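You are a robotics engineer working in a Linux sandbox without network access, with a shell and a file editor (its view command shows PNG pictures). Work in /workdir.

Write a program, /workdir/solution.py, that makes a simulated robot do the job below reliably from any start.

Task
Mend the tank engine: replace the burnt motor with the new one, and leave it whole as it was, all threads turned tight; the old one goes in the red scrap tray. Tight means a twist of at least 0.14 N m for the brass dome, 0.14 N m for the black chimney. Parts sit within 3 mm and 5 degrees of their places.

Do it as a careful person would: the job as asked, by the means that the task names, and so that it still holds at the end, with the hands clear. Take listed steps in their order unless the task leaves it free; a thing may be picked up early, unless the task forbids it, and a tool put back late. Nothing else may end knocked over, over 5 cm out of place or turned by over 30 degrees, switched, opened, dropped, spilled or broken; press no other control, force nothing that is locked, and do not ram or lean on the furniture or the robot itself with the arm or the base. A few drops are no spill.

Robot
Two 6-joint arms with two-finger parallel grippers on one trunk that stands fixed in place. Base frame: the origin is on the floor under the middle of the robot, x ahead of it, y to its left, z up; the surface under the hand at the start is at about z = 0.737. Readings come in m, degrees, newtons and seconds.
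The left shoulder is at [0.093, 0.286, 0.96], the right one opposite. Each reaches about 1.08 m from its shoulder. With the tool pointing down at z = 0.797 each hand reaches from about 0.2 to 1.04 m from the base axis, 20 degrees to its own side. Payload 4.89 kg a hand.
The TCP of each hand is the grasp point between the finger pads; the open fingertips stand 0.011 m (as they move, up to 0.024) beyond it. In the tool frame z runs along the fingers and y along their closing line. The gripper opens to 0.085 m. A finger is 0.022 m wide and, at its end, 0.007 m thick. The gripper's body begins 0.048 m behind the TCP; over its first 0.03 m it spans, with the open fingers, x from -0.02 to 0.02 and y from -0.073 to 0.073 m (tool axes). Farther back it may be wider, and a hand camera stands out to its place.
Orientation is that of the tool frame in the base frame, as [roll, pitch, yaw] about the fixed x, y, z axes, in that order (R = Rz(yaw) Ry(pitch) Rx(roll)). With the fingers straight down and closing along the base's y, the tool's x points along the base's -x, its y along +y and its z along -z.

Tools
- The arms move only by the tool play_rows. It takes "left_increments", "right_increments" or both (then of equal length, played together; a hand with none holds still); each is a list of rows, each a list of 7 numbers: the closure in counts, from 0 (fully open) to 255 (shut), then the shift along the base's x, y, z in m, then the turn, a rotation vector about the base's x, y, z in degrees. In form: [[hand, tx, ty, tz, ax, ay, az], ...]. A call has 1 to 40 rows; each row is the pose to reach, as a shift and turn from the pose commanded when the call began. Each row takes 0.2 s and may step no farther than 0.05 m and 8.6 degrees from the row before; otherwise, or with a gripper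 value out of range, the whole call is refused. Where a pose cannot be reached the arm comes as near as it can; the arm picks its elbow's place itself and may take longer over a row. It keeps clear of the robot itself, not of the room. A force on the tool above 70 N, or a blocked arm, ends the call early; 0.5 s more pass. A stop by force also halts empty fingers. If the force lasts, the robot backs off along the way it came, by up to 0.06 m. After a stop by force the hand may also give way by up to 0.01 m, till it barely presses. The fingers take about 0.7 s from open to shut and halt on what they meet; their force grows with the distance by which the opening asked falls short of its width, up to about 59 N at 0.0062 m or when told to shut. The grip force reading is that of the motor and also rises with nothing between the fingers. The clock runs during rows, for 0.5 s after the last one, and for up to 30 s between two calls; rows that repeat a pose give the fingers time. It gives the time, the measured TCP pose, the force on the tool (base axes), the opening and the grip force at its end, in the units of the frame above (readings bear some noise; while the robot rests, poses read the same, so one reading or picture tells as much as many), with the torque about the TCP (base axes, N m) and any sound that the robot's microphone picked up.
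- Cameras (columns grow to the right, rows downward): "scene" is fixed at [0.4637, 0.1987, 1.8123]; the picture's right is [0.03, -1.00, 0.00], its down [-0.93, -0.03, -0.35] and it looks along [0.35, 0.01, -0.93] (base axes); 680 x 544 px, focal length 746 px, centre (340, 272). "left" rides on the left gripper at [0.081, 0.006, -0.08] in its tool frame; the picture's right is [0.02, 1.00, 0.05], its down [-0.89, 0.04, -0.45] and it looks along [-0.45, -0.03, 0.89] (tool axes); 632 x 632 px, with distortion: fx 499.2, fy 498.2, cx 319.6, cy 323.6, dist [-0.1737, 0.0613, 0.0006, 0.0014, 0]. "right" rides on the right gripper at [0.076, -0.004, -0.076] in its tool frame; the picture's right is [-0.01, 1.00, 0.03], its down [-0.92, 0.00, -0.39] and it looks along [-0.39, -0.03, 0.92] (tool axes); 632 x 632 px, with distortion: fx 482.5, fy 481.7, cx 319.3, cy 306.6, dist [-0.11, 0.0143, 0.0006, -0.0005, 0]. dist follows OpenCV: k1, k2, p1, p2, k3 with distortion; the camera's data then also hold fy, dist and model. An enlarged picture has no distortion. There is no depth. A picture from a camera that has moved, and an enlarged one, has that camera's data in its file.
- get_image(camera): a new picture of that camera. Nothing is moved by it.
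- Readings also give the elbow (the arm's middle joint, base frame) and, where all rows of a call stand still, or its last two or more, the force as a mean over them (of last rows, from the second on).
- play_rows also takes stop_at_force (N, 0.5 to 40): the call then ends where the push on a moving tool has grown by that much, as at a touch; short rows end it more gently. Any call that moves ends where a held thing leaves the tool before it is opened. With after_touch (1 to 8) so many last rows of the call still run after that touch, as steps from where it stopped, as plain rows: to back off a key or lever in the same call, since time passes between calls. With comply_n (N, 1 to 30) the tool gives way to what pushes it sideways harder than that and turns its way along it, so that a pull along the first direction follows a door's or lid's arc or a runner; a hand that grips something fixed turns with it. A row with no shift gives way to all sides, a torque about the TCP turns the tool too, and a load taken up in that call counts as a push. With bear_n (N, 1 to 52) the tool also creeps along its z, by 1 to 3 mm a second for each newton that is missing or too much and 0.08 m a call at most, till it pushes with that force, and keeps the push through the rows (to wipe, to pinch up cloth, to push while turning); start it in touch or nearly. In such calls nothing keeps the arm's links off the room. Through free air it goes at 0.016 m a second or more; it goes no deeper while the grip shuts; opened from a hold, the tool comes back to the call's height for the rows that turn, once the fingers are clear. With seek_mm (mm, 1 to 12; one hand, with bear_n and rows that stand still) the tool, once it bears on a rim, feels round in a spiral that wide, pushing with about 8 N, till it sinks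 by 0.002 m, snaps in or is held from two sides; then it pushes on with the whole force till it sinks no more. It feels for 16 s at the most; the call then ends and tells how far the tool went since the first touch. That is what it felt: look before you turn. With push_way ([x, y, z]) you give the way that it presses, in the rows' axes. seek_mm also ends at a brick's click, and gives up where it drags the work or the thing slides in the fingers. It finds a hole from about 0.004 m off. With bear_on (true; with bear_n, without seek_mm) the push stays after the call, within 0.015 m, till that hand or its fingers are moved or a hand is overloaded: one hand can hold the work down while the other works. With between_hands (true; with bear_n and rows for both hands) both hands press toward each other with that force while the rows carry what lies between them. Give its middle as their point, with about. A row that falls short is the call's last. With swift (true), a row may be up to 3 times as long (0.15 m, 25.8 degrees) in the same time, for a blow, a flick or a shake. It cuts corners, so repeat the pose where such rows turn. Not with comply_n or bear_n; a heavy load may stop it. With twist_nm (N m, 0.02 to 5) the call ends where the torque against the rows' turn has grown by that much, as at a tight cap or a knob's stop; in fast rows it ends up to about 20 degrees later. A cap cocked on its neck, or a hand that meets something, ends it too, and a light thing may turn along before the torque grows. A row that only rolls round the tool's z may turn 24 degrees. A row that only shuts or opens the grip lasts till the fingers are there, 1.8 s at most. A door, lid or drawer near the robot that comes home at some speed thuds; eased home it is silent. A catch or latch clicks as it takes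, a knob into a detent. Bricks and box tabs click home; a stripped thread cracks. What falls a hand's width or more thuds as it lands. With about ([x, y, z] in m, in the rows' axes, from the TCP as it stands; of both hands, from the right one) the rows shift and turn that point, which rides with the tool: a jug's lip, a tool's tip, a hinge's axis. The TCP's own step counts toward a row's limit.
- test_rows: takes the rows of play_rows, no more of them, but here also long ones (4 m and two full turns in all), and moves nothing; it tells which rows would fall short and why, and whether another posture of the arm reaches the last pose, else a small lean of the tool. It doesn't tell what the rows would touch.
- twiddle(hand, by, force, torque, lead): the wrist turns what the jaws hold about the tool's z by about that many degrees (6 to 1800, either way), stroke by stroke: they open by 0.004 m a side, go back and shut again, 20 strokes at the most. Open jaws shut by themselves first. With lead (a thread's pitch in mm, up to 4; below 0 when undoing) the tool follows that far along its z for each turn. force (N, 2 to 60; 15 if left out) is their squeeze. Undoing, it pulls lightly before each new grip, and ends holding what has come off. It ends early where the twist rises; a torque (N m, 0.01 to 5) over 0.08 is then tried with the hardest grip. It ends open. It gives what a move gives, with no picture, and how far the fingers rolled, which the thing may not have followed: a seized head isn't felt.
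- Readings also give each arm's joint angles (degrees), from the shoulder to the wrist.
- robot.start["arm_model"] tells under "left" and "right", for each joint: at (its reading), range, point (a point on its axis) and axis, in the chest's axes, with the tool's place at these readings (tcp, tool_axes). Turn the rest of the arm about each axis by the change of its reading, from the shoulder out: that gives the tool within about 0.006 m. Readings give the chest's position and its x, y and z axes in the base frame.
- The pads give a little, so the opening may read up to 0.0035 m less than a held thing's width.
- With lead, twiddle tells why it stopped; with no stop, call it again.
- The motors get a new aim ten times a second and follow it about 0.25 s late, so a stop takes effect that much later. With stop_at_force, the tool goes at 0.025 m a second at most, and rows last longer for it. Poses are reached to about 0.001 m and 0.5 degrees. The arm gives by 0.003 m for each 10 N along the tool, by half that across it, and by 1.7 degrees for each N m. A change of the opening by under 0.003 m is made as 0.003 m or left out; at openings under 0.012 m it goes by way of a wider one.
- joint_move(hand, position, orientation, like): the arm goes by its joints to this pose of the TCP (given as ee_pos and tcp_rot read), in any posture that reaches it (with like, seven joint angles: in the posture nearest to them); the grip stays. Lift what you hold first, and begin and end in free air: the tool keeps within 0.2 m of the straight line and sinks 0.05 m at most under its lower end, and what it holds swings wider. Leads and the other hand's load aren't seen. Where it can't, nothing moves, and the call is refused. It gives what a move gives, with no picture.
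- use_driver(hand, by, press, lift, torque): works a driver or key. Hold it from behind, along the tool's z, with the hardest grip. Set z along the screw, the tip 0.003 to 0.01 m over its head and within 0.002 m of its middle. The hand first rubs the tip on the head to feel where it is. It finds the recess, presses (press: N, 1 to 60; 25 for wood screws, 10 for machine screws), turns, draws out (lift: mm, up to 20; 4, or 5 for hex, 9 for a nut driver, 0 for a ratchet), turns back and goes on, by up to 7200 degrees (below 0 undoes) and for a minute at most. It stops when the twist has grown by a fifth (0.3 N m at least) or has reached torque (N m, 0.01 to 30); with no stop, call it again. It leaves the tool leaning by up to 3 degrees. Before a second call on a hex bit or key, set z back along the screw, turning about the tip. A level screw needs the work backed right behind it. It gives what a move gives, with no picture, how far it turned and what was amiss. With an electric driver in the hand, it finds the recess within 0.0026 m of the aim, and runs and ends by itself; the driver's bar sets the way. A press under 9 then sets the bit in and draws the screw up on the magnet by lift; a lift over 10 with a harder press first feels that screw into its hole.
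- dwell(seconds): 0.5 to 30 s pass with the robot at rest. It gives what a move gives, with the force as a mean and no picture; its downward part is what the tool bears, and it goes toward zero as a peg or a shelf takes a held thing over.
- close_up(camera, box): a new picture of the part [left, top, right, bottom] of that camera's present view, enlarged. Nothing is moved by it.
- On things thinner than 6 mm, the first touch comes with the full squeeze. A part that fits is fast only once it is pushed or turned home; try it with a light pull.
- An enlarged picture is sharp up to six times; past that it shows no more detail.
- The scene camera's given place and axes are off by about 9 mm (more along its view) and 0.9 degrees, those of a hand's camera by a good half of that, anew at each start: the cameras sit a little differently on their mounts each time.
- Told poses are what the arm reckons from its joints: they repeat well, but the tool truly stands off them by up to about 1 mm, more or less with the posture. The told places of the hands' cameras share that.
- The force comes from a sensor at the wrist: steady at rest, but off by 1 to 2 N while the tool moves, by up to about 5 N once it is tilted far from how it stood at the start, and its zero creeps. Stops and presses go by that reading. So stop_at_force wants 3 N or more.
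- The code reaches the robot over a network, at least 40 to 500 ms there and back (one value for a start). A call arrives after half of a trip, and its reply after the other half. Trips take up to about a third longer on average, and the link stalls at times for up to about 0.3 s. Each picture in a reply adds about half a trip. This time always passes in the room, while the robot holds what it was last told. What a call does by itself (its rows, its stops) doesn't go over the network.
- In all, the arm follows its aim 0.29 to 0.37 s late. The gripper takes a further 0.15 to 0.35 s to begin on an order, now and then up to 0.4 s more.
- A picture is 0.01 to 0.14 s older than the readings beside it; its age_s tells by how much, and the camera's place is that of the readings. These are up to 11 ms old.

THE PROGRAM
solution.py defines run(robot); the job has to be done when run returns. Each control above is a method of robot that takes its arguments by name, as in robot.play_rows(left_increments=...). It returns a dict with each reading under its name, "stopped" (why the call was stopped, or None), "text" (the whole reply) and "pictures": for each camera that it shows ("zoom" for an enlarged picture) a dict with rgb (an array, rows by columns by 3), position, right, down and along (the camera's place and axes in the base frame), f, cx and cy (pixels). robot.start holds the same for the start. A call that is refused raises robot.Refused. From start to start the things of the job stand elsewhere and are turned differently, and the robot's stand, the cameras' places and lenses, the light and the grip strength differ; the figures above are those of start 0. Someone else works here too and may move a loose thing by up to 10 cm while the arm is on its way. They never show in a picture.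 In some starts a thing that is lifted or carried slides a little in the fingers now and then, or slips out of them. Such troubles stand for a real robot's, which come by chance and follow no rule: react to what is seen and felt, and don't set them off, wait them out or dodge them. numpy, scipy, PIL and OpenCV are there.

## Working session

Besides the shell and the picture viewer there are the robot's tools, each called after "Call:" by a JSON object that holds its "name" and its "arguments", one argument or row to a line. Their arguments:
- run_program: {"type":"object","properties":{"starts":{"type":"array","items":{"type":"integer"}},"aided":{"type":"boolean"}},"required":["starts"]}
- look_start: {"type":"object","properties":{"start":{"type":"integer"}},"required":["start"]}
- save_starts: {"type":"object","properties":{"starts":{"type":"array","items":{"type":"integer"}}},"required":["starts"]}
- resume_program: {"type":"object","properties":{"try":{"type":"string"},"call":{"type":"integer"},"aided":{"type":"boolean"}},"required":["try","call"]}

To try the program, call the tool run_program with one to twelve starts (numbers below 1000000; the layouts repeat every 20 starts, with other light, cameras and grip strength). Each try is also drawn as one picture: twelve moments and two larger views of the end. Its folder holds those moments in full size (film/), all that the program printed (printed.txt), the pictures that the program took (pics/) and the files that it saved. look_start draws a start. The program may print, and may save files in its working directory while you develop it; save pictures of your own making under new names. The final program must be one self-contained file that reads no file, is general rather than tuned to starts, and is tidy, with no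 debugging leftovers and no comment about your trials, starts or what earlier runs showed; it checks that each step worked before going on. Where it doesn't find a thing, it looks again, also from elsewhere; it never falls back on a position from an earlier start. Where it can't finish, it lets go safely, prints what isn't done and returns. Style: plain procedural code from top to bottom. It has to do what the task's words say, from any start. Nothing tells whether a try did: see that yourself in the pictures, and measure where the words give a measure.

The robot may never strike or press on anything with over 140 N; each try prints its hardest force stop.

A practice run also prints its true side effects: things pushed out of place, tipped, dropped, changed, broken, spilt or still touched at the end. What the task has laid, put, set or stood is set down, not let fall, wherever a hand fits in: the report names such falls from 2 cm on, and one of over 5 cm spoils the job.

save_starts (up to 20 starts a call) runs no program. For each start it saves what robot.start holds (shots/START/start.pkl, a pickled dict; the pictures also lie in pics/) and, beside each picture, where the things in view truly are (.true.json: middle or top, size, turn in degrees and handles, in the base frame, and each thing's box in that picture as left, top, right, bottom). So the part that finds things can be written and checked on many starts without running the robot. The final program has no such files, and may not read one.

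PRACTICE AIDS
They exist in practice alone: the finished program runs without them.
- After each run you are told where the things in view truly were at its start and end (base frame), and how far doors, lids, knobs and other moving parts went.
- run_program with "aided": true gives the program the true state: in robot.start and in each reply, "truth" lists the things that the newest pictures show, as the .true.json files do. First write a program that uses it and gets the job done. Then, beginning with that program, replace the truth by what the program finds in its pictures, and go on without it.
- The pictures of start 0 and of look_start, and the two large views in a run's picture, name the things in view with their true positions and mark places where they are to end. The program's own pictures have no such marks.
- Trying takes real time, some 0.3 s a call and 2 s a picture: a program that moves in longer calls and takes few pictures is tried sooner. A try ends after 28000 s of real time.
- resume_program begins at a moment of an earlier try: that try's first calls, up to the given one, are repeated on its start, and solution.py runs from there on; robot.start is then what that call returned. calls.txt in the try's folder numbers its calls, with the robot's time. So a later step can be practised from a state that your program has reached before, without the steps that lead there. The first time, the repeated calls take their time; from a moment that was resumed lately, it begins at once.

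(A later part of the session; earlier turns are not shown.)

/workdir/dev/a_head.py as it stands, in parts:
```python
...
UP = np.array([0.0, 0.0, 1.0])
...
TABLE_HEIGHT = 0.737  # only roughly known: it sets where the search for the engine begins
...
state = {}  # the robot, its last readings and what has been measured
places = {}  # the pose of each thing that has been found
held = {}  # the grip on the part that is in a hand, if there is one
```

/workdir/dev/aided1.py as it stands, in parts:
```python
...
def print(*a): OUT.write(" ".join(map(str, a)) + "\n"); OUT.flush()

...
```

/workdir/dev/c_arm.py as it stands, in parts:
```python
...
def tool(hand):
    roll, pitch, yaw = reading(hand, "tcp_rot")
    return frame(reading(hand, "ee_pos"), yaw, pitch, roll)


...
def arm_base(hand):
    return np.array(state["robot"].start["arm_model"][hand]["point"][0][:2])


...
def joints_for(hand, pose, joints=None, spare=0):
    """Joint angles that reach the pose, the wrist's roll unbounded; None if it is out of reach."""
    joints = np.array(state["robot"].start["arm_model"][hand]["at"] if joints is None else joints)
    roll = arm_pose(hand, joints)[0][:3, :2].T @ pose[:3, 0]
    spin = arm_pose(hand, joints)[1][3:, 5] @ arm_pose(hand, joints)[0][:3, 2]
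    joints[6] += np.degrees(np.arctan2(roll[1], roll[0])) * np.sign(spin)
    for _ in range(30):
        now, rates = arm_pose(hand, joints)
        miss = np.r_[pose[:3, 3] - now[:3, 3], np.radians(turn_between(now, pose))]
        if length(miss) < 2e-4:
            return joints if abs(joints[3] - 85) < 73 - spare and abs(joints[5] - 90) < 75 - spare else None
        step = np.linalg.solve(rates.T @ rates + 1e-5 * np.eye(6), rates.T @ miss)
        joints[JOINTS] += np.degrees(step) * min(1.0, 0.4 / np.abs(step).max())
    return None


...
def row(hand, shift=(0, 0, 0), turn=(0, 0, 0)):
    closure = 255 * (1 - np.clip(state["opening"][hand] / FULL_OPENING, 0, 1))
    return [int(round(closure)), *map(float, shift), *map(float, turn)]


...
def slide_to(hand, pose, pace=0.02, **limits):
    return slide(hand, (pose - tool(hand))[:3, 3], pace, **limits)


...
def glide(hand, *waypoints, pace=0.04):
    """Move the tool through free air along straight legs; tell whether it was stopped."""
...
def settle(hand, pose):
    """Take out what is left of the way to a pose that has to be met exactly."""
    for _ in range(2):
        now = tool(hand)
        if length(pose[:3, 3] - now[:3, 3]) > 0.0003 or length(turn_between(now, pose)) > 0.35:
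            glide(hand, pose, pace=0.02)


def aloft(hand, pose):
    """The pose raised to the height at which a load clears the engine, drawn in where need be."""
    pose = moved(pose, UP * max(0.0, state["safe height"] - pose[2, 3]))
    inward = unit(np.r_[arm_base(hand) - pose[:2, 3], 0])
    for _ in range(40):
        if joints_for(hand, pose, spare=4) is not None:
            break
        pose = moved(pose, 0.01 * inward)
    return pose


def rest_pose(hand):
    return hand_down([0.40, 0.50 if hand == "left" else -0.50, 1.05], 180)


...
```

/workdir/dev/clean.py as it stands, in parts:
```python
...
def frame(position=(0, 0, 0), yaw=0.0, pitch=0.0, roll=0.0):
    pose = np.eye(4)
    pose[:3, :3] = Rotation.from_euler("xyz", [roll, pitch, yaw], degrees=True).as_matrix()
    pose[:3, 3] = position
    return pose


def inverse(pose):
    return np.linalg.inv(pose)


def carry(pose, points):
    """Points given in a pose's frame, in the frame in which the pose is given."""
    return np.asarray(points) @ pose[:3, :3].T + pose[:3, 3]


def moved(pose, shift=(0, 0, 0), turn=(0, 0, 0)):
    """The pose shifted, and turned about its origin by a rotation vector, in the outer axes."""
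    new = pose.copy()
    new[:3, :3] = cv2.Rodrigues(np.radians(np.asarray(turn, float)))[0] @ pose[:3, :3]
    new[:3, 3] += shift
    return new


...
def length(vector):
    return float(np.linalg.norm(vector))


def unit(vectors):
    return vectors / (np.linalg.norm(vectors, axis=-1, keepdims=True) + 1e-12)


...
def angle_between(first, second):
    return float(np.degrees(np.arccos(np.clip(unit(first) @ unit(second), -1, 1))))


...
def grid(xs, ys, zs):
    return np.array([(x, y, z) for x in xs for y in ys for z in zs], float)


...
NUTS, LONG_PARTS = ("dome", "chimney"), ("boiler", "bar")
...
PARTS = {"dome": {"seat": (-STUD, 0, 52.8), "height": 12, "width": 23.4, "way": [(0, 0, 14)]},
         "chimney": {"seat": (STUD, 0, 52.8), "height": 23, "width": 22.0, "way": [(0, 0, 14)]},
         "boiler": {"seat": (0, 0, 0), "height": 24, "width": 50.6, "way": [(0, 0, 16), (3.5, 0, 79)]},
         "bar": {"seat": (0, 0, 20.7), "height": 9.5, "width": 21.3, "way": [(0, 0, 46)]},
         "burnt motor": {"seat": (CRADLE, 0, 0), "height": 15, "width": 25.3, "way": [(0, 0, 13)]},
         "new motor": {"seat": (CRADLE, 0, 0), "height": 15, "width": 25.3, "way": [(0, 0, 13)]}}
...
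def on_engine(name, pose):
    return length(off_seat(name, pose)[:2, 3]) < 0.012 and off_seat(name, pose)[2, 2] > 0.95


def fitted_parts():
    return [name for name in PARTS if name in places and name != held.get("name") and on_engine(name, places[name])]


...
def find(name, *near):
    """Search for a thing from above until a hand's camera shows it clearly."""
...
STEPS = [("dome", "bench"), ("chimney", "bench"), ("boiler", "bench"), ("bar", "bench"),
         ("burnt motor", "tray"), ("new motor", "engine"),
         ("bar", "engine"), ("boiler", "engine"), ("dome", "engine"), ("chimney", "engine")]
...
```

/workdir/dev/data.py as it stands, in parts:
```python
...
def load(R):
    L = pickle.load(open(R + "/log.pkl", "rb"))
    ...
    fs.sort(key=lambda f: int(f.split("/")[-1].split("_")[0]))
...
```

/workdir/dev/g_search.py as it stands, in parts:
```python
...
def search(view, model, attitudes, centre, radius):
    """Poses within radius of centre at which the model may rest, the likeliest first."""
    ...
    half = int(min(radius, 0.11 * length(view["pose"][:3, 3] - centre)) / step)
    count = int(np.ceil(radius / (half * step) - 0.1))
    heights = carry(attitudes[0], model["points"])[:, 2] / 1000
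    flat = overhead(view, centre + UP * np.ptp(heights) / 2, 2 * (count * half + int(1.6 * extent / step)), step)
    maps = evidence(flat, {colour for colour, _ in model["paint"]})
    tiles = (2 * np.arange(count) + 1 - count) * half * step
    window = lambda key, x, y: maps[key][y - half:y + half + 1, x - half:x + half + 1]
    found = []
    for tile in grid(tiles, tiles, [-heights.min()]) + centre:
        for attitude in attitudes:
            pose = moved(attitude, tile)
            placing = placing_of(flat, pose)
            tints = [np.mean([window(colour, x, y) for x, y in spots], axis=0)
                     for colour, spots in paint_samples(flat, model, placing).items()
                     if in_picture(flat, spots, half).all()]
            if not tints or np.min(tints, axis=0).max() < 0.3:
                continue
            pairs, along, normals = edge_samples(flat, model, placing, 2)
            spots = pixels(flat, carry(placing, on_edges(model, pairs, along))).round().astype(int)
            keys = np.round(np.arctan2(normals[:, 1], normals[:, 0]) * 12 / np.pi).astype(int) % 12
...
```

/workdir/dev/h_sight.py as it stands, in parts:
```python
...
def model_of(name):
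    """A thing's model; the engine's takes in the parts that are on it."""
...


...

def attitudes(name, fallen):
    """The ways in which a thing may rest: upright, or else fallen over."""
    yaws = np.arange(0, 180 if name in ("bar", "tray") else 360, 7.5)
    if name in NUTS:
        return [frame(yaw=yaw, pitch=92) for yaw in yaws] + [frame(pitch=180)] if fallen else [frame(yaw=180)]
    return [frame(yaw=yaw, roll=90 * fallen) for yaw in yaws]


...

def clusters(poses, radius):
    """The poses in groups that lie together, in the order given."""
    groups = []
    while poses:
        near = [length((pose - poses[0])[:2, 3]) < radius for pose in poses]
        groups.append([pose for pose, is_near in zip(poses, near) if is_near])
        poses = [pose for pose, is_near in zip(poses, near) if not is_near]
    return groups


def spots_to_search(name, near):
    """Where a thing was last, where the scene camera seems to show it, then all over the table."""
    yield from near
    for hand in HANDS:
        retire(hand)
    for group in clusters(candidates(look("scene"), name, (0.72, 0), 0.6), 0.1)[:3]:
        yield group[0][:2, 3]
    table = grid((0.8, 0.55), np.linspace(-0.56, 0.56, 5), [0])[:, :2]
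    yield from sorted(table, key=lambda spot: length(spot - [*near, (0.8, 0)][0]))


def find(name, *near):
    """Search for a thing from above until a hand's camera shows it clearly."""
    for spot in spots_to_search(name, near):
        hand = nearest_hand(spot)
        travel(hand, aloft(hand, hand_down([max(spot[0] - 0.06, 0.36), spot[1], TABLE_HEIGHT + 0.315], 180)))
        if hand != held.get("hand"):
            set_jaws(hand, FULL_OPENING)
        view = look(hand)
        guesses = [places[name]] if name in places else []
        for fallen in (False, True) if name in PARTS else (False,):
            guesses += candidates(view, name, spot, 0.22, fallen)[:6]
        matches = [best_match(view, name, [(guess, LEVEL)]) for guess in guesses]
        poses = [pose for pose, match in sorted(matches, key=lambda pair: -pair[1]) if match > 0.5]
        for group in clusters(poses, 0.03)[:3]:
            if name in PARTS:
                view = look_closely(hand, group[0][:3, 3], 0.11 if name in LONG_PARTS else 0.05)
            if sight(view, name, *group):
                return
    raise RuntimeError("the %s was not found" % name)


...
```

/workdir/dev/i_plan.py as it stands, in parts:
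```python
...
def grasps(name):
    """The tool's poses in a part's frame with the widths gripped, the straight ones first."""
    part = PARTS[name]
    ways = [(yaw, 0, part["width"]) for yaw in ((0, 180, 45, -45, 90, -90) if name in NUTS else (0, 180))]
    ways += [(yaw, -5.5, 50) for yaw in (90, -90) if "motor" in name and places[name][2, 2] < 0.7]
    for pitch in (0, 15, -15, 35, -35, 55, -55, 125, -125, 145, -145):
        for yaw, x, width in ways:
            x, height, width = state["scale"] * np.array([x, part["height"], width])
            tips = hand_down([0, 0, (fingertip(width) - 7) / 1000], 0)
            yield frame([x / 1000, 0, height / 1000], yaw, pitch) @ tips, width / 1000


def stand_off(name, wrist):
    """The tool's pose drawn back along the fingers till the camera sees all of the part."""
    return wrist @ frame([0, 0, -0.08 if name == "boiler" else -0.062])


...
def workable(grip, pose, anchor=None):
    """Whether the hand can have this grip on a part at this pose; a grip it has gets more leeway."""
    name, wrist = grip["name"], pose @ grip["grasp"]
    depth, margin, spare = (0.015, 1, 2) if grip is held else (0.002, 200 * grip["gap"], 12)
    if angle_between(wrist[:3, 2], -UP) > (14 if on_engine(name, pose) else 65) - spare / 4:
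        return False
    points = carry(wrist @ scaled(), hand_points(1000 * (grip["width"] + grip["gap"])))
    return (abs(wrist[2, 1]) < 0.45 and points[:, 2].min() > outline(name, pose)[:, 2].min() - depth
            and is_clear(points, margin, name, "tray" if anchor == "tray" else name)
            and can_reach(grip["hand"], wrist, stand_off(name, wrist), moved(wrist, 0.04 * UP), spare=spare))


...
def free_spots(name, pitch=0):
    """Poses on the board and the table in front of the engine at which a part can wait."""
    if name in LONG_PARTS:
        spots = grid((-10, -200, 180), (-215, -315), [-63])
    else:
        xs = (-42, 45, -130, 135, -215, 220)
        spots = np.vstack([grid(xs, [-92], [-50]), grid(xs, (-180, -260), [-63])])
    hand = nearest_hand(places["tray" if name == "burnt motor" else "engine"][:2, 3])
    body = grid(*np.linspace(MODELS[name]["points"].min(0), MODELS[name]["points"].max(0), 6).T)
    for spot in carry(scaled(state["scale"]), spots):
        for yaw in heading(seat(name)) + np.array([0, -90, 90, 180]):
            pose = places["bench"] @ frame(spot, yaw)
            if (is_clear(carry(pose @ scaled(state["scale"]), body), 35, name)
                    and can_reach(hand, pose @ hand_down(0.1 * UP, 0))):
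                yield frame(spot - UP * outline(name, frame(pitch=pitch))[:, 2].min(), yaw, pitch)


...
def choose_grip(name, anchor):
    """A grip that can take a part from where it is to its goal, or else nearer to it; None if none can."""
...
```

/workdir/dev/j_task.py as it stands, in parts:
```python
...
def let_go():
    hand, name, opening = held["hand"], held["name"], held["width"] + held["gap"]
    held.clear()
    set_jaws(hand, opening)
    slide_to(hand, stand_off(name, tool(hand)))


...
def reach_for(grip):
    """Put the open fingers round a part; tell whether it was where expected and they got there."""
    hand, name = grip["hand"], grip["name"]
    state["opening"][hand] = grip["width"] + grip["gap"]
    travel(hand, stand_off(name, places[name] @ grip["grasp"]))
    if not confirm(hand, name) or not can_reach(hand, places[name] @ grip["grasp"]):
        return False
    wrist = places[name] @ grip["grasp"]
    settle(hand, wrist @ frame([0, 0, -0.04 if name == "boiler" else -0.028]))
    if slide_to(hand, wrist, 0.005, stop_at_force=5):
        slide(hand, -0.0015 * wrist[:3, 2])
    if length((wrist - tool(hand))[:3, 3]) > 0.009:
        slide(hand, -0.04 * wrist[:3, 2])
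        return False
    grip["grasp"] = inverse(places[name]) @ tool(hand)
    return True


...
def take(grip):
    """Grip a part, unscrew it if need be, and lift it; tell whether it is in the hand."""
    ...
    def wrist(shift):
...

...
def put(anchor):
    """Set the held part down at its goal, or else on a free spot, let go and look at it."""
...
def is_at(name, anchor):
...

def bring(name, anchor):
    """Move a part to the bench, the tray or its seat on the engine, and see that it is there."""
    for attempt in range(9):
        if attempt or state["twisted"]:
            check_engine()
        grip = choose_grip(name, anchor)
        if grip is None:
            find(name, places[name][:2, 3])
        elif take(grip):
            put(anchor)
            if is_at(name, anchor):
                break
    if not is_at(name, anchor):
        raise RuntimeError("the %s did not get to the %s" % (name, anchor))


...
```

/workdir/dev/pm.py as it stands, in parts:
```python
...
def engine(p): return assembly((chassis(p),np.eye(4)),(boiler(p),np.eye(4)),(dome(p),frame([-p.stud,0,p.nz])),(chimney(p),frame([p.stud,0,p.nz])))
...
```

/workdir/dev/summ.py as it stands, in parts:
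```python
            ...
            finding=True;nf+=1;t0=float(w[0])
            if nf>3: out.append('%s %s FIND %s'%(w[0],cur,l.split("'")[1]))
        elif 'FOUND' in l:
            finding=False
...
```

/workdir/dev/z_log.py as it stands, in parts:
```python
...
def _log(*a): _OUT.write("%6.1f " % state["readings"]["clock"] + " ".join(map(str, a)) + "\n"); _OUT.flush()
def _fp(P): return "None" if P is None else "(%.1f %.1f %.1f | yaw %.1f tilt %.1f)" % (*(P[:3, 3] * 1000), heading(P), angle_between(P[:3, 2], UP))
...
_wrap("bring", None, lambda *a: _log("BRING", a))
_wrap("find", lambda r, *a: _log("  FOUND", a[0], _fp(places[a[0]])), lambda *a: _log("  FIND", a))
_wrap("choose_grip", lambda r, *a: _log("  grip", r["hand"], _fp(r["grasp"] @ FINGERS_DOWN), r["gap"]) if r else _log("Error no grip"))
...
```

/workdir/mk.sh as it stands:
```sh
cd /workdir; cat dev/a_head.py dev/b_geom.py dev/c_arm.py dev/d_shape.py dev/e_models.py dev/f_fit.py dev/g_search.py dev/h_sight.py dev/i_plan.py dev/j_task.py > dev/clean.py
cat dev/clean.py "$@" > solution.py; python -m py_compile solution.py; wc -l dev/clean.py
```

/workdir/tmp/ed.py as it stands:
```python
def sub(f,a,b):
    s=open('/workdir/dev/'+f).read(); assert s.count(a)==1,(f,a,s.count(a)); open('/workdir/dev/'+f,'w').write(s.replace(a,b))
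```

View /workdir/tmp/m.png

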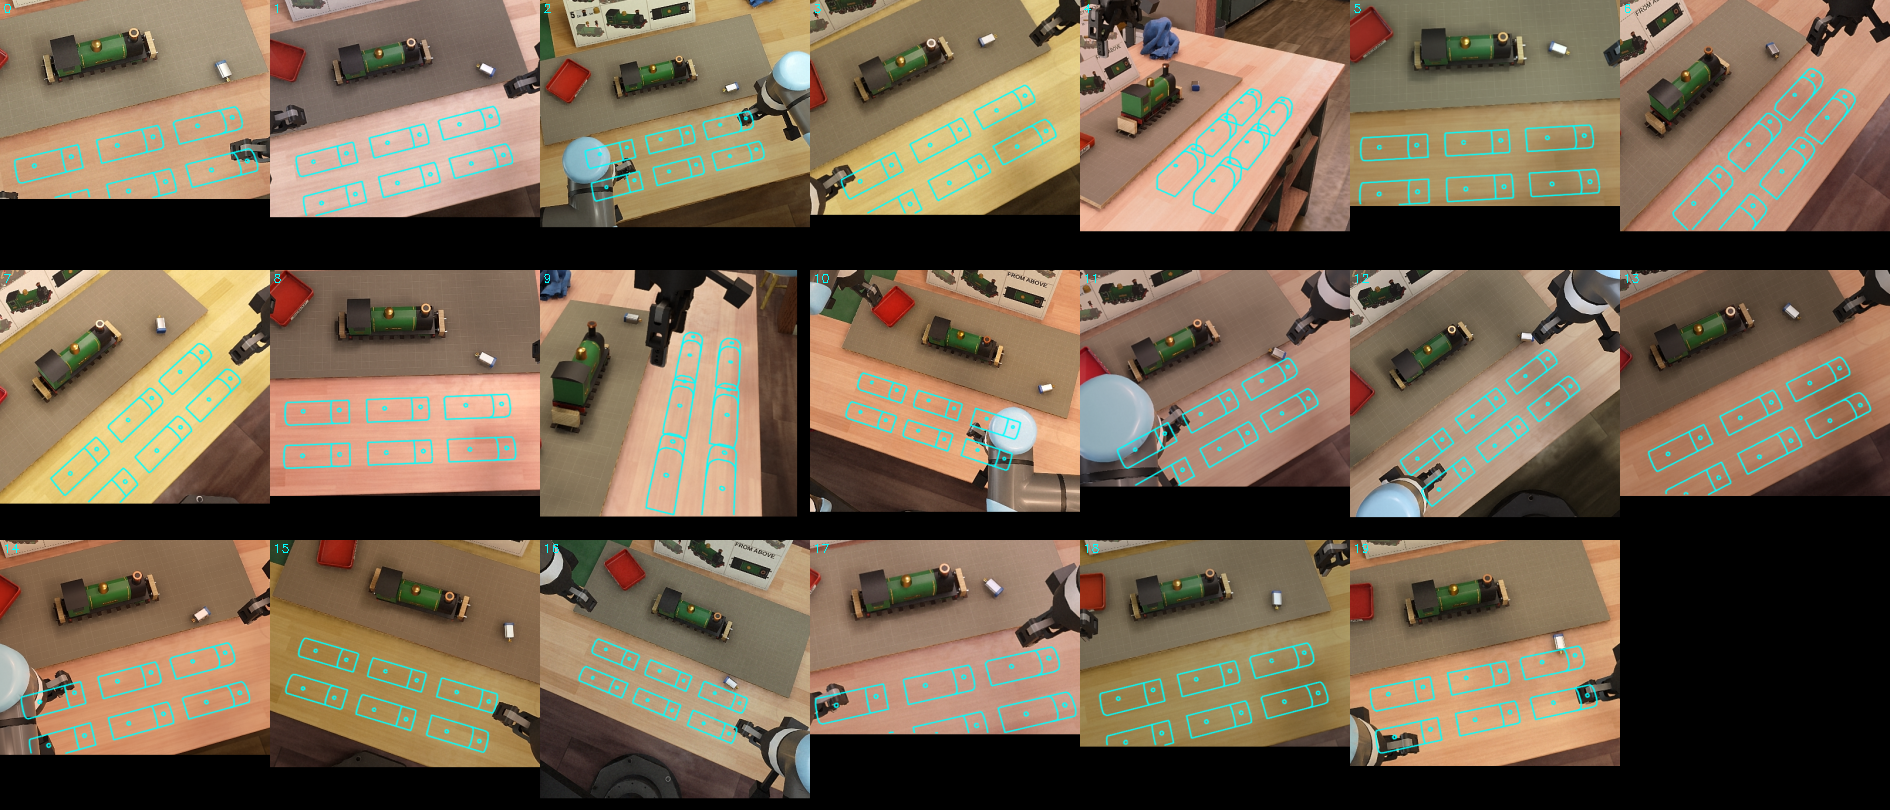

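```bash
cd /workdir && grep "grip\|surveyed" runs/013_start59/out.txt | head -4; python - <<'E'
import pickle,numpy as np
C=pickle.load(open('runs/013_start59/calls.pkl','rb'))
for c in C:
    if 60<c['clock']<200 and len(c['rows'])>3: print(c['clock'],c['hand'],c[c['hand']+'_ee_pos'],c[c['hand']+'_joint angles'])
E
```

```text
  33.6 surveyed (852.2 16.8 803.2 | yaw -87.6 tilt 0.0) 0.9552809503130952
  52.2   grip left (0.0 0.0 28.7 | yaw 0.0 tilt 0.0) 0.02
 113.0   grip right (0.0 0.0 39.3 | yaw 0.0 tilt 0.0) 0.02
 188.7   grip left (0.0 0.0 37.4 | yaw 0.0 tilt 0.0) 0.02
60.6 left [0.8501, 0.0572, 0.9445] [15.7, 60.0, 0.0, 27.8, 87.6, 89.8, 17.9]
65.7 left [0.8506, 0.0564, 0.8834] [15.9, 60.9, 0.0, 35.1, 95.6, 90.2, 18.6]
69.0 left [0.8507, 0.0565, 0.8831] [15.8, 60.3, 0.0, 36.4, 97.0, 89.8, -170.5]
75.4 left [0.8516, 0.0562, 0.8828] [15.8, 60.5, 0.0, 36.0, 96.9, 90.0, 150.0]
79.6 left [0.8506, 0.0565, 0.8834] [15.9, 60.4, 0.0, 36.3, 97.0, 90.2, -169.9]
86.1 left [0.851, 0.0563, 0.8838] [15.9, 60.8, 0.0, 35.1, 95.8, 90.2, 149.7]
90.2 left [0.8511, 0.0563, 0.884] [15.9, 60.9, 0.0, 35.0, 95.7, 90.4, -170.0]
96.6 left [0.8501, 0.0567, 0.8837] [15.9, 60.7, 0.0, 35.4, 95.9, 90.2, 149.9]
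99.7 left [0.8504, 0.0568, 0.8952] [15.9, 60.5, 0.0, 34.1, 94.4, 90.3, 149.8]
105.5 left [0.7619, 0.0528, 0.9381] [17.9, 44.6, 0.0, 57.4, 101.8, 90.2, 20.3]
107.1 left [0.7634, 0.0533, 0.8241] [17.7, 50.3, 0.0, 64.5, 114.6, 89.7, 20.2]
110.1 left [0.7635, 0.0529, 0.7851] [17.7, 53.0, 0.0, 65.7, 118.4, 89.7, 20.2]
113.0 left [0.7634, 0.0539, 0.8474] [17.7, 48.9, 0.0, 63.5, 112.1, 89.7, 20.2]
117.4 left [0.4002, 0.4993, 1.0498] [-35.7, -22.8, 0.0, 121.6, 98.8, 90.0, -35.3]
122.6 right [0.854, -0.0247, 0.9544] [17.7, 66.4, 0.0, 14.0, 80.6, 89.8, 15.3]
128.4 right [0.8534, -0.0229, 0.8905] [17.8, 65.2, 0.0, 25.6, 90.6, 89.7, 15.4]
131.2 right [0.8533, -0.0232, 0.8906] [17.8, 65.3, 0.0, 25.3, 90.2, 89.6, 170.3]
137.8 right [0.8532, -0.0236, 0.8915] [17.8, 64.8, 0.0, 26.3, 91.2, 89.8, -149.9]
142.0 right [0.8533, -0.0234, 0.8913] [17.8, 65.0, 0.0, 26.0, 90.8, 89.7, 170.3]
148.9 right [0.8529, -0.023, 0.8911] [17.8, 64.7, 0.0, 26.4, 91.2, 89.8, -149.7]
153.0 right [0.853, -0.0229, 0.8914] [17.8, 64.9, 0.0, 26.1, 90.8, 89.7, 169.8]
158.5 right [0.8531, -0.0236, 0.8928] [17.9, 65.0, 0.0, 25.7, 90.5, 90.1, -150.2]
164.9 right [0.8531, -0.0235, 0.8929] [17.9, 65.1, 0.0, 25.5, 90.4, 89.9, 170.1]
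171.6 right [0.853, -0.0228, 0.8931] [17.9, 65.4, 0.0, 24.8, 89.8, 90.1, -149.7]
174.6 right [0.8533, -0.0227, 0.9045] [17.9, 65.5, 0.0, 22.9, 88.0, 90.1, -149.5]
181.2 right [0.7654, -0.0298, 0.9377] [19.4, 46.7, 0.0, 53.8, 100.6, 90.2, 16.5]
182.7 right [0.7664, -0.0297, 0.8342] [19.3, 51.5, 0.0, 60.7, 112.2, 89.7, 16.8]
185.8 right [0.7665, -0.0295, 0.7937] [19.3, 54.1, 0.0, 62.2, 116.3, 89.7, 16.8]
188.7 right [0.7667, -0.0296, 0.8553] [19.3, 50.4, 0.0, 59.6, 109.9, 89.7, 16.8]
193.0 right [0.3997, -0.4998, 1.0496] [-35.6, -22.8, 0.0, 121.6, 98.8, 90.2, -35.7]
197.5 left [0.8513, 0.0168, 0.9182] [18.2, 65.9, 0.0, 20.2, 85.7, 89.6, 110.6]
```

```bash
cd /workdir && python - <<'E'
exec(open('tmp/ed.py').read())
sub('c_arm.py','abs(joints[3] - 85) < 73 - spare','abs(joints[3] - 82) < 76 - spare')
s=open('dev/c_arm.py').read()
a=s.index("def aloft"); b=s.index("def rest_pose")
s=s[:a]+'''def within_reach(hand, pose):
    """The pose, drawn in toward the arm's base as far as need be."""
    inward = unit(np.r_[arm_base(hand) - pose[:2, 3], 0])
    for _ in range(80):
        if joints_for(hand, pose, spare=8) is not None:
            break
        pose = moved(pose, 0.005 * inward)
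    return pose


def aloft(hand, pose):
    """The pose raised to the height at which a load clears the engine."""
    return within_reach(hand, moved(pose, UP * max(0.0, state["safe height"] - pose[2, 3])))


'''+s[b:]
open('dev/c_arm.py','w').write(s)
sub('i_plan.py','''def stand_off(name, wrist):
    """The tool's pose drawn back along the fingers till the camera sees all of the part."""
    return wrist @ frame([0, 0, -0.08 if name == "boiler" else -0.062])
''','''def just_off(name, wrist):
    """The tool's pose drawn back along the fingers till they are off the part."""
    return wrist @ frame([0, 0, -0.04 if name == "boiler" else -0.028])


def stand_off(hand, name, wrist):
    """The tool's pose drawn back till the camera sees all of the part."""
    return within_reach(hand, just_off(name, wrist) @ frame([0, 0, -0.036]))
''')
sub('i_plan.py','(0.002, 200 * grip["gap"], 12)','(0.002, 200 * grip["gap"], 550 * grip["gap"])')
sub('i_plan.py','''    if angle_between(wrist[:3, 2], -UP) > (14 if on_engine(name, pose) else 65) - spare / 4:
''','''    lean, rise = (14, PARTS[name]["way"][-1][2] / 1000 + 0.008) if on_engine(name, pose) else (65, 0.04)
    if angle_between(wrist[:3, 2], -UP) > lean - spare / 4:
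''')
sub('i_plan.py','stand_off(name, wrist), moved(wrist, 0.04 * UP)','just_off(name, wrist), moved(wrist, rise * UP)')
sub('i_plan.py','''        spots = grid((-10, -200, 180), (-215, -315), [-63])
''','''        spots = np.vstack([grid((-10, -200, 180), [y], [-63]) for y in (-215, -305)])
''')
sub('i_plan.py','''if "motor" in name and places[name][2, 2] < 0.7]''','''if "motor" in name]''')
sub('j_task.py','''    slide_to(hand, stand_off(name, tool(hand)))
''','''    glide(hand, just_off(name, tool(hand)), stand_off(hand, name, tool(hand)), pace=0.02)
''')
sub('j_task.py','stand_off(name, places[name] @ grip["grasp"])','stand_off(hand, name, places[name] @ grip["grasp"])')
sub('j_task.py','settle(hand, wrist @ frame([0, 0, -0.04 if name == "boiler" else -0.028]))','settle(hand, just_off(name, wrist))')
sub('j_task.py','''            find(name, places[name][:2, 3])
        elif take''','''            make_room(name)
        elif take''')
sub('j_task.py','''def bring(''','''def make_room(name):
    """Move the nearest loose part away from one that no hand can get at, and look at that again."""
    loose = [part for part in PARTS if part not in (name, *fitted_parts()) and not is_at(part, "tray")]
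    if loose:
        grip = choose_grip(min(loose, key=lambda part: length((places[part] - places[name])[:2, 3])), "bench")
        if grip and take(grip):
            put("bench")
    find(name, places[name][:2, 3])


def bring(''')
E
sed -n '/^def grasps/,/^def just_off/p' dev/i_plan.py
```

```text
def grasps(name):
    """The tool's poses in a part's frame with the widths gripped, the straight ones first."""
    part = PARTS[name]
    ways = [(yaw, 0, part["width"]) for yaw in ((0, 180, 45, -45, 90, -90) if name in NUTS else (0, 180))]
    ways += [(yaw, -5.5, 50) for yaw in (90, -90) if "motor" in name]
    for pitch in (0, 15, -15, 35, -35, 55, -55, 125, -125, 145, -145):
        for yaw, x, width in ways:
            x, height, width = state["scale"] * np.array([x, part["height"], width])
            tips = hand_down([0, 0, (fingertip(width) - 7) / 1000], 0)
            yield frame([x / 1000, 0, height / 1000], yaw, pitch) @ tips, width / 1000


def just_off(name, wrist):
```

```bash
cd /workdir && python - <<'E'
exec(open('tmp/ed.py').read())
s=open('dev/h_sight.py').read()
a=s.index("def attitudes"); b=s.index("def clusters")
s=s[:a]+'''def rests(name):
    """The ways in which a thing may rest, the usual one first: attitudes, and a height from the deck."""
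    yaws = np.arange(0, 180 if name in ("bar", "tray") else 360, 7.5)
    upright = [frame(yaw=180)] if name in NUTS else [frame(yaw=yaw) for yaw in yaws]
    if name not in PARTS:
        return [(upright, 0 if name == "engine" else -0.055)]
    if name in NUTS:
        fallen = [frame(yaw=yaw, pitch=92) for yaw in yaws] + [frame(pitch=180)]
    else:
        fallen = [frame(yaw=yaw, roll=roll) for roll in ((90, -90, 180) if name == "boiler" else [90]) for yaw in yaws]
    return [(attitudes, height) for height in (-0.055, 0) for attitudes in (upright, fallen)]


def candidates(view, name, spot, radius, attitudes, height):
    """Where near a spot a view seems to show a thing, leaving out the drawings on the leaflet."""
    if "bench" not in places:
        return search(view, model_of(name), attitudes, np.r_[spot, TABLE_HEIGHT + 0.063], radius)
    poses = search(view, model_of(name), attitudes, np.r_[spot, places["bench"][2, 3] + height], radius)
    offsets = [(inverse(places["bench"]) @ pose)[1, 3] for pose in poses]
    low, high = (-0.05, 0.05) if name in PARTS and height == 0 else (-1, 0.19)
    return [pose for pose, offset in zip(poses, offsets) if low < offset < high]


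'''+s[b:]
open('dev/h_sight.py','w').write(s)
sub('h_sight.py','(0.72, 0), 0.6), 0.1)','(0.72, 0), 0.6, *rests(name)[0]), 0.1)')
sub('h_sight.py','''        for fallen in (False, True) if name in PARTS else (False,):
            guesses += candidates(view, name, spot, 0.22, fallen)[:6]''','''        for rest in rests(name):
            guesses += candidates(view, name, spot, 0.22, *rest)[:6]''')
sub('g_search.py','''    for tile in grid(tiles, tiles, [-heights.min()]) + centre:
        for attitude in attitudes:
            pose = moved(attitude, tile)
''','''    for tile in grid(tiles, tiles, [0]) + centre:
        for attitude in attitudes:
            pose = moved(attitude, tile - UP * carry(attitude, model["points"])[:, 2].min() / 1000)
''')
open('dev/z_slip.py','w').write('''
_rng = np.random.default_rng(); _arm = {"t": None, "steps": None}
_take0, _play0, _bring0 = take, play, bring
def bring(name, anchor):
    if _arm["steps"] is None: _arm["steps"] = [STEPS[k] for k in _rng.choice(10, 4, replace=False)]
    _arm["t"] = _rng.uniform(0.5, 5.5) if (name, anchor) in _arm["steps"] else None
    _arm["t0"] = None
    return _bring0(name, anchor)
def play(hand, rows, **k):
    if held and _arm["t"] is not None:
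        if _arm["t0"] is None: _arm["t0"] = state["readings"]["clock"]
        n = max(0, int((_arm["t0"] + _arm["t"] - state["readings"]["clock"]) / 0.2))
        if n < len(rows):
            _log("Error SLIP", held["name"], "%.1f" % _arm["t"]); _arm["t"] = None
            c = int(255 * (1 - (held["width"] + 0.012) / 0.085))
            _play0(hand, rows[:n] + [[c] + r[1:] for r in rows[n:n + 3]]); _play0(hand, [[c, 0, 0, 0, 0, 0, 0]] * 2); _play0(hand, [row(hand)])
            return True
    return _play0(hand, rows, **k)
''')
s=open('dev/z_log.py').read()
s=s.replace('_log("  FOUND", a[0], _fp(places[a[0]]))','_log("  FOUND", a[0], _fp(inverse(places.get("bench", np.eye(4))) @ places[a[0]]))')
open('dev/z_log.py','w').write(s)
s=open('dev/summ.py').read()
s=s.replace("""            if nf>3: out.append('%s %s FIND %s'%(w[0],cur,l.split("'")[1]))\n""","")
open('dev/summ.py','w').write(s)
E
sh mk.sh dev/z_log.py dev/z_slip.py; time python tmp/t18.py 0 3
```

```text
1337 dev/clean.py
 0 max 0.4s
 1 max 0.3s
 2 bur1 max 2.2s
 3 bur1 max 2.2s
 4 max 0.7s
 5 bur1 max 2.1s
 6 max 0.4s
 7 max 0.7s
 8 max 0.4s
 9 max 0.4s
10 max 0.6s
11 max 0.4s
12 bur1 max 1.8s
13 bur1 max 1.6s
14 bur1 max 2.2s
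15 max 0.4s
16 max 0.4s
17 bur1 max 1.6s
18 max 0.4s
19 max 1.7s
real	1m46.859s
user	3m23.869s
sys	0m0.121s
```

Call:
{"name": "run_program", "arguments": {
  "starts": [62,59,40,41,44,46,51,54,56,57]
}}

```text
start 62: the program ran to its end; ended at 388 s after 218 calls; force stops 0; side effects: none; picture: runs/017_start62/film.png
truly, at the start (base frame, m): new motor middle [0.709, -0.339, 0.759], turned -97.0 degrees; saddle tank boiler middle [0.832, -0.158, 0.824], turned -101.0 degrees; brass dome middle [0.839, -0.126, 0.861], turned -101.0 degrees; black chimney middle [0.823, -0.206, 0.867], turned 48.0 degrees; engine scrap top [0.951, 0.123, 0.753], turned -57.0 degrees; tank engine chassis middle [0.837, -0.133, 0.813], turned -101.0 degrees
truly, at the end (base frame, m): new motor middle [0.709, -0.339, 0.759], turned -97.0 degrees; saddle tank boiler middle [0.833, -0.158, 0.824], turned -101.0 degrees; brass dome middle [0.762, -0.11, 0.761], turned 78.0 degrees; black chimney middle [0.824, -0.206, 0.867], turned 48.0 degrees; engine scrap top [0.951, 0.123, 0.753], turned -57.0 degrees
Stopped: the dome did not get to the bench. Not done: dome to the bench, chimney to the bench, boiler to the bench, bar to the bench, burnt motor to the tray, new motor to the engine, bar to the engine, boiler to the engine, dome to the engine, chimney to the engine.

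start 59: the program ran to its end; ended at 610 s after 286 calls; force stops 0; side effects: engine chimney was dropped, not set down; picture: runs/017_start59/film.png
truly, at the start (base frame, m): new motor middle [0.707, -0.184, 0.752], turned -3.0 degrees; saddle tank boiler middle [0.852, 0.024, 0.828], turned -88.0 degrees; brass dome middle [0.851, 0.056, 0.865], turned 145.0 degrees; black chimney middle [0.854, -0.023, 0.87], turned -88.0 degrees; engine scrap top [0.9, 0.318, 0.759], turned -94.0 degrees
truly, at the end (base frame, m): new motor middle [0.707, -0.184, 0.752], turned -3.0 degrees; brass clamp bar middle [0.852, 0.016, 0.828], turned -88.0 degrees; saddle tank boiler middle [0.852, 0.024, 0.828], turned -88.0 degrees; brass dome middle [0.763, 0.053, 0.767], turned -104.0 degrees; black chimney middle [0.751, -0.033, 0.767], turned 97.0 degrees; engine scrap top [0.9, 0.318, 0.759], turned -94.0 degrees
Stopped: the chimney did not get to the bench. Not done: chimney to the bench, boiler to the bench, bar to the bench, burnt motor to the tray, new motor to the engine, bar to the engine, boiler to the engine, dome to the engine, chimney to the engine.

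start 40: the program ran to its end; ended at 753 s after 386 calls; force stops 0; side effects: engine burnt was dropped, not set down; picture: runs/017_start40/film.png
truly, at the start (base frame, m): new motor middle [0.78, -0.102, 0.761], turned 21.0 degrees; saddle tank boiler middle [0.815, 0.175, 0.828], turned -75.0 degrees; brass dome middle [0.806, 0.208, 0.867], turned 55.0 degrees; black chimney middle [0.828, 0.126, 0.872], turned -75.0 degrees; engine scrap top [0.808, 0.504, 0.755], turned -125.0 degrees; tank engine chassis middle [0.808, 0.201, 0.816], turned -75.0 degrees; red scrap tray middle [0.808, 0.504, 0.763], turned -125.0 degrees
truly, at the end (base frame, m): saddle tank boiler middle [0.815, 0.175, 0.828], turned -75.0 degrees; brass dome middle [0.771, 0.141, 0.763], turned 165.0 degrees; black chimney middle [0.716, 0.185, 0.769], turned 0.0 degrees; burnt motor middle [0.806, 0.508, 0.765], turned -67.0 degrees; engine scrap top [0.808, 0.503, 0.755], turned -125.0 degrees
Stopped: the dome did not get to the engine. Not done: dome to the engine, chimney to the engine.

start 41: the program ran to its end; ended at 556 s after 283 calls; force stops 0; side effects: engine chimney was dropped, not set down; picture: runs/017_start41/film.png
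truly, at the start (base frame, m): new motor middle [0.604, -0.366, 0.756], turned -135.0 degrees; saddle tank boiler middle [0.698, -0.129, 0.821], turned -93.0 degrees; brass dome middle [0.7, -0.096, 0.858], turned -93.0 degrees; black chimney middle [0.695, -0.178, 0.864], turned -164.0 degrees; engine scrap top [0.788, 0.162, 0.75], turned 56.0 degrees; tank engine chassis middle [0.7, -0.104, 0.81], turned -93.0 degrees; red scrap tray middle [0.788, 0.162, 0.758], turned 56.0 degrees
truly, at the end (base frame, m): new motor middle [0.6, -0.261, 0.756], turned -93.0 degrees; saddle tank boiler middle [0.698, -0.128, 0.821], turned -93.0 degrees; brass dome middle [0.61, -0.091, 0.758], turned 90.0 degrees; black chimney middle [0.646, -0.176, 0.763], turned -2.0 degrees; engine scrap top [0.788, 0.162, 0.75], turned 56.0 degrees
Stopped: the chimney did not get to the bench. Not done: chimney to the bench, boiler to the bench, bar to the bench, burnt motor to the tray, new motor to the engine, bar to the engine, boiler to the engine, dome to the engine, chimney to the engine.

start 44: the program ran to its end; ended at 993 s after 506 calls; force stops 0; side effects: none; picture: runs/017_start44/film.png
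truly, at the start (base frame, m): new motor middle [0.728, -0.212, 0.758], turned 121.0 degrees; saddle tank boiler middle [0.754, -0.012, 0.823], turned -91.0 degrees; brass dome middle [0.754, 0.021, 0.86], turned -91.0 degrees; black chimney middle [0.753, -0.062, 0.866], turned -91.0 degrees; engine scrap top [0.839, 0.289, 0.751], turned -89.0 degrees; red scrap tray middle [0.839, 0.289, 0.759], turned -89.0 degrees; tank engine chassis middle [0.754, 0.013, 0.812], turned -91.0 degrees
truly, at the end (base frame, m): brass clamp bar middle [0.753, -0.021, 0.823], turned -91.0 degrees; saddle tank boiler middle [0.754, -0.012, 0.823], turned -91.0 degrees; brass dome middle [0.754, 0.021, 0.86], turned 32.0 degrees; black chimney middle [0.753, -0.062, 0.866], turned 38.0 degrees; burnt motor middle [0.84, 0.289, 0.761], turned -91.0 degrees; engine scrap top [0.839, 0.289, 0.751], turned -89.0 degrees
The engine is mended, both nuts are tight and the burnt motor is in the scrap tray.

start 46: the program ran to its end; ended at 707 s after 357 calls; force stops 0; side effects: none; picture: runs/017_start46/film.png
truly, at the start (base frame, m): new motor middle [0.738, -0.229, 0.77], turned -12.0 degrees; saddle tank boiler middle [0.757, 0.027, 0.836], turned -77.0 degrees; brass dome middle [0.749, 0.059, 0.873], turned -77.0 degrees; black chimney middle [0.768, -0.022, 0.88], turned 173.0 degrees; engine scrap top [0.763, 0.33, 0.764], turned 127.0 degrees; tank engine chassis middle [0.751, 0.052, 0.824], turned -77.0 degrees
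truly, at the end (base frame, m): new motor middle [0.738, -0.229, 0.77], turned -12.0 degrees; brass clamp bar middle [0.759, 0.018, 0.836], turned -77.0 degrees; saddle tank boiler middle [0.758, 0.023, 0.848], turned -77.0 degrees; brass dome middle [0.66, 0.038, 0.771], turned 44.0 degrees; black chimney middle [0.679, -0.046, 0.777], turned -162.0 degrees; engine scrap top [0.763, 0.33, 0.764], turned 127.0 degrees
Stopped: the boiler did not get to the bench. Not done: boiler to the bench, bar to the bench, burnt motor to the tray, new motor to the engine, bar to the engine, boiler to the engine, dome to the engine, chimney to the engine.

start 51: the program ran to its end; ended at 303 s after 140 calls; force stops 3, the hardest at 109 N; side effects: engine chassis tipped; engine chassis was pushed out of place; engine dome was dropped, not set down; picture: runs/017_start51/film.png
truly, at the start (base frame, m): new motor middle [0.537, -0.388, 0.763], turned -147.0 degrees; saddle tank boiler middle [0.705, -0.18, 0.832], turned -98.0 degrees; brass dome middle [0.709, -0.148, 0.869], turned 32.0 degrees; black chimney middle [0.698, -0.229, 0.875], turned -98.0 degrees; engine scrap top [0.802, 0.076, 0.763], turned 6.0 degrees; tank engine chassis middle [0.708, -0.156, 0.821], turned -98.0 degrees; red scrap tray middle [0.802, 0.076, 0.771], turned 6.0 degrees
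truly, at the end (base frame, m): new motor middle [0.537, -0.388, 0.763], turned -147.0 degrees; saddle tank boiler middle [0.565, -0.172, 0.787], turned -105.0 degrees; brass dome middle [0.52, -0.106, 0.757], turned -78.0 degrees; black chimney middle [0.514, -0.208, 0.771], turned -106.0 degrees; engine scrap top [0.802, 0.076, 0.763], turned 6.0 degrees
Stopped: the engine was not found. Not done: dome to the bench, chimney to the bench, boiler to the bench, bar to the bench, burnt motor to the tray, new motor to the engine, bar to the engine, boiler to the engine, dome to the engine, chimney to the engine.

start 54: the program ran to its end; ended at 777 s after 405 calls; force stops 0; side effects: engine body was dropped, not set down; picture: runs/017_start54/film.png
truly, at the start (base frame, m): new motor middle [0.66, -0.299, 0.756], turned -82.0 degrees; saddle tank boiler middle [0.793, -0.129, 0.82], turned -101.0 degrees; brass dome middle [0.799, -0.097, 0.857], turned 162.0 degrees; black chimney middle [0.784, -0.176, 0.862], turned -101.0 degrees; engine scrap top [0.928, 0.156, 0.75], turned 121.0 degrees
truly, at the end (base frame, m): saddle tank boiler middle [0.793, -0.128, 0.82], turned -101.0 degrees; brass dome middle [0.799, -0.096, 0.859], turned -169.0 degrees; black chimney middle [0.712, -0.079, 0.763], turned -112.0 degrees; burnt motor middle [0.929, 0.159, 0.76], turned -101.0 degrees; engine scrap top [0.928, 0.156, 0.75], turned 121.0 degrees
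Stopped: the dome did not get to the engine. Not done: dome to the engine, chimney to the engine.

start 56: the program ran to its end; ended at 942 s after 460 calls; force stops 0; side effects: none; picture: runs/017_start56/film.png
truly, at the start (base frame, m): new motor middle [0.674, -0.043, 0.748], turned 84.0 degrees; saddle tank boiler middle [0.795, 0.151, 0.826], turned -81.0 degrees; brass dome middle [0.79, 0.184, 0.864], turned -81.0 degrees; black chimney middle [0.803, 0.102, 0.87], turned -143.0 degrees; engine scrap top [0.822, 0.46, 0.756], turned -112.0 degrees; tank engine chassis middle [0.791, 0.176, 0.815], turned -81.0 degrees; red scrap tray middle [0.822, 0.46, 0.764], turned -112.0 degrees
truly, at the end (base frame, m): saddle tank boiler middle [0.795, 0.151, 0.826], turned -81.0 degrees; brass dome middle [0.79, 0.184, 0.864], turned 161.0 degrees; black chimney middle [0.803, 0.103, 0.869], turned 106.0 degrees; burnt motor middle [0.821, 0.464, 0.766], turned -80.0 degrees; engine scrap top [0.822, 0.46, 0.756], turned -112.0 degrees
The engine is mended, both nuts are tight and the burnt motor is in the scrap tray.

start 57: the program ran to its end; ended at 631 s after 331 calls; force stops 0; side effects: engine body was dropped, not set down; picture: runs/017_start57/film.png
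truly, at the start (base frame, m): new motor middle [0.714, -0.464, 0.77], turned -160.0 degrees; saddle tank boiler middle [0.767, -0.295, 0.836], turned -101.0 degrees; brass dome middle [0.774, -0.262, 0.875], turned -12.0 degrees; black chimney middle [0.758, -0.345, 0.881], turned -40.0 degrees; engine scrap top [0.907, -0.015, 0.763], turned -55.0 degrees; tank engine chassis middle [0.772, -0.269, 0.825], turned -101.0 degrees
truly, at the end (base frame, m): new motor middle [0.714, -0.464, 0.77], turned -160.0 degrees; brass clamp bar middle [0.767, -0.303, 0.837], turned -101.0 degrees; saddle tank boiler middle [0.574, -0.293, 0.772], turned -90.0 degrees; brass dome middle [0.682, -0.243, 0.771], turned 45.0 degrees; black chimney middle [0.665, -0.331, 0.777], turned 44.0 degrees; burnt motor middle [0.768, -0.299, 0.82], turned -101.0 degrees; engine scrap top [0.907, -0.015, 0.763], turned -55.0 degrees
Stopped: the boiler did not get to the bench. Not done: boiler to the bench, bar to the bench, burnt motor to the tray, new motor to the engine, bar to the engine, boiler to the engine, dome to the engine, chimney to the engine.
```

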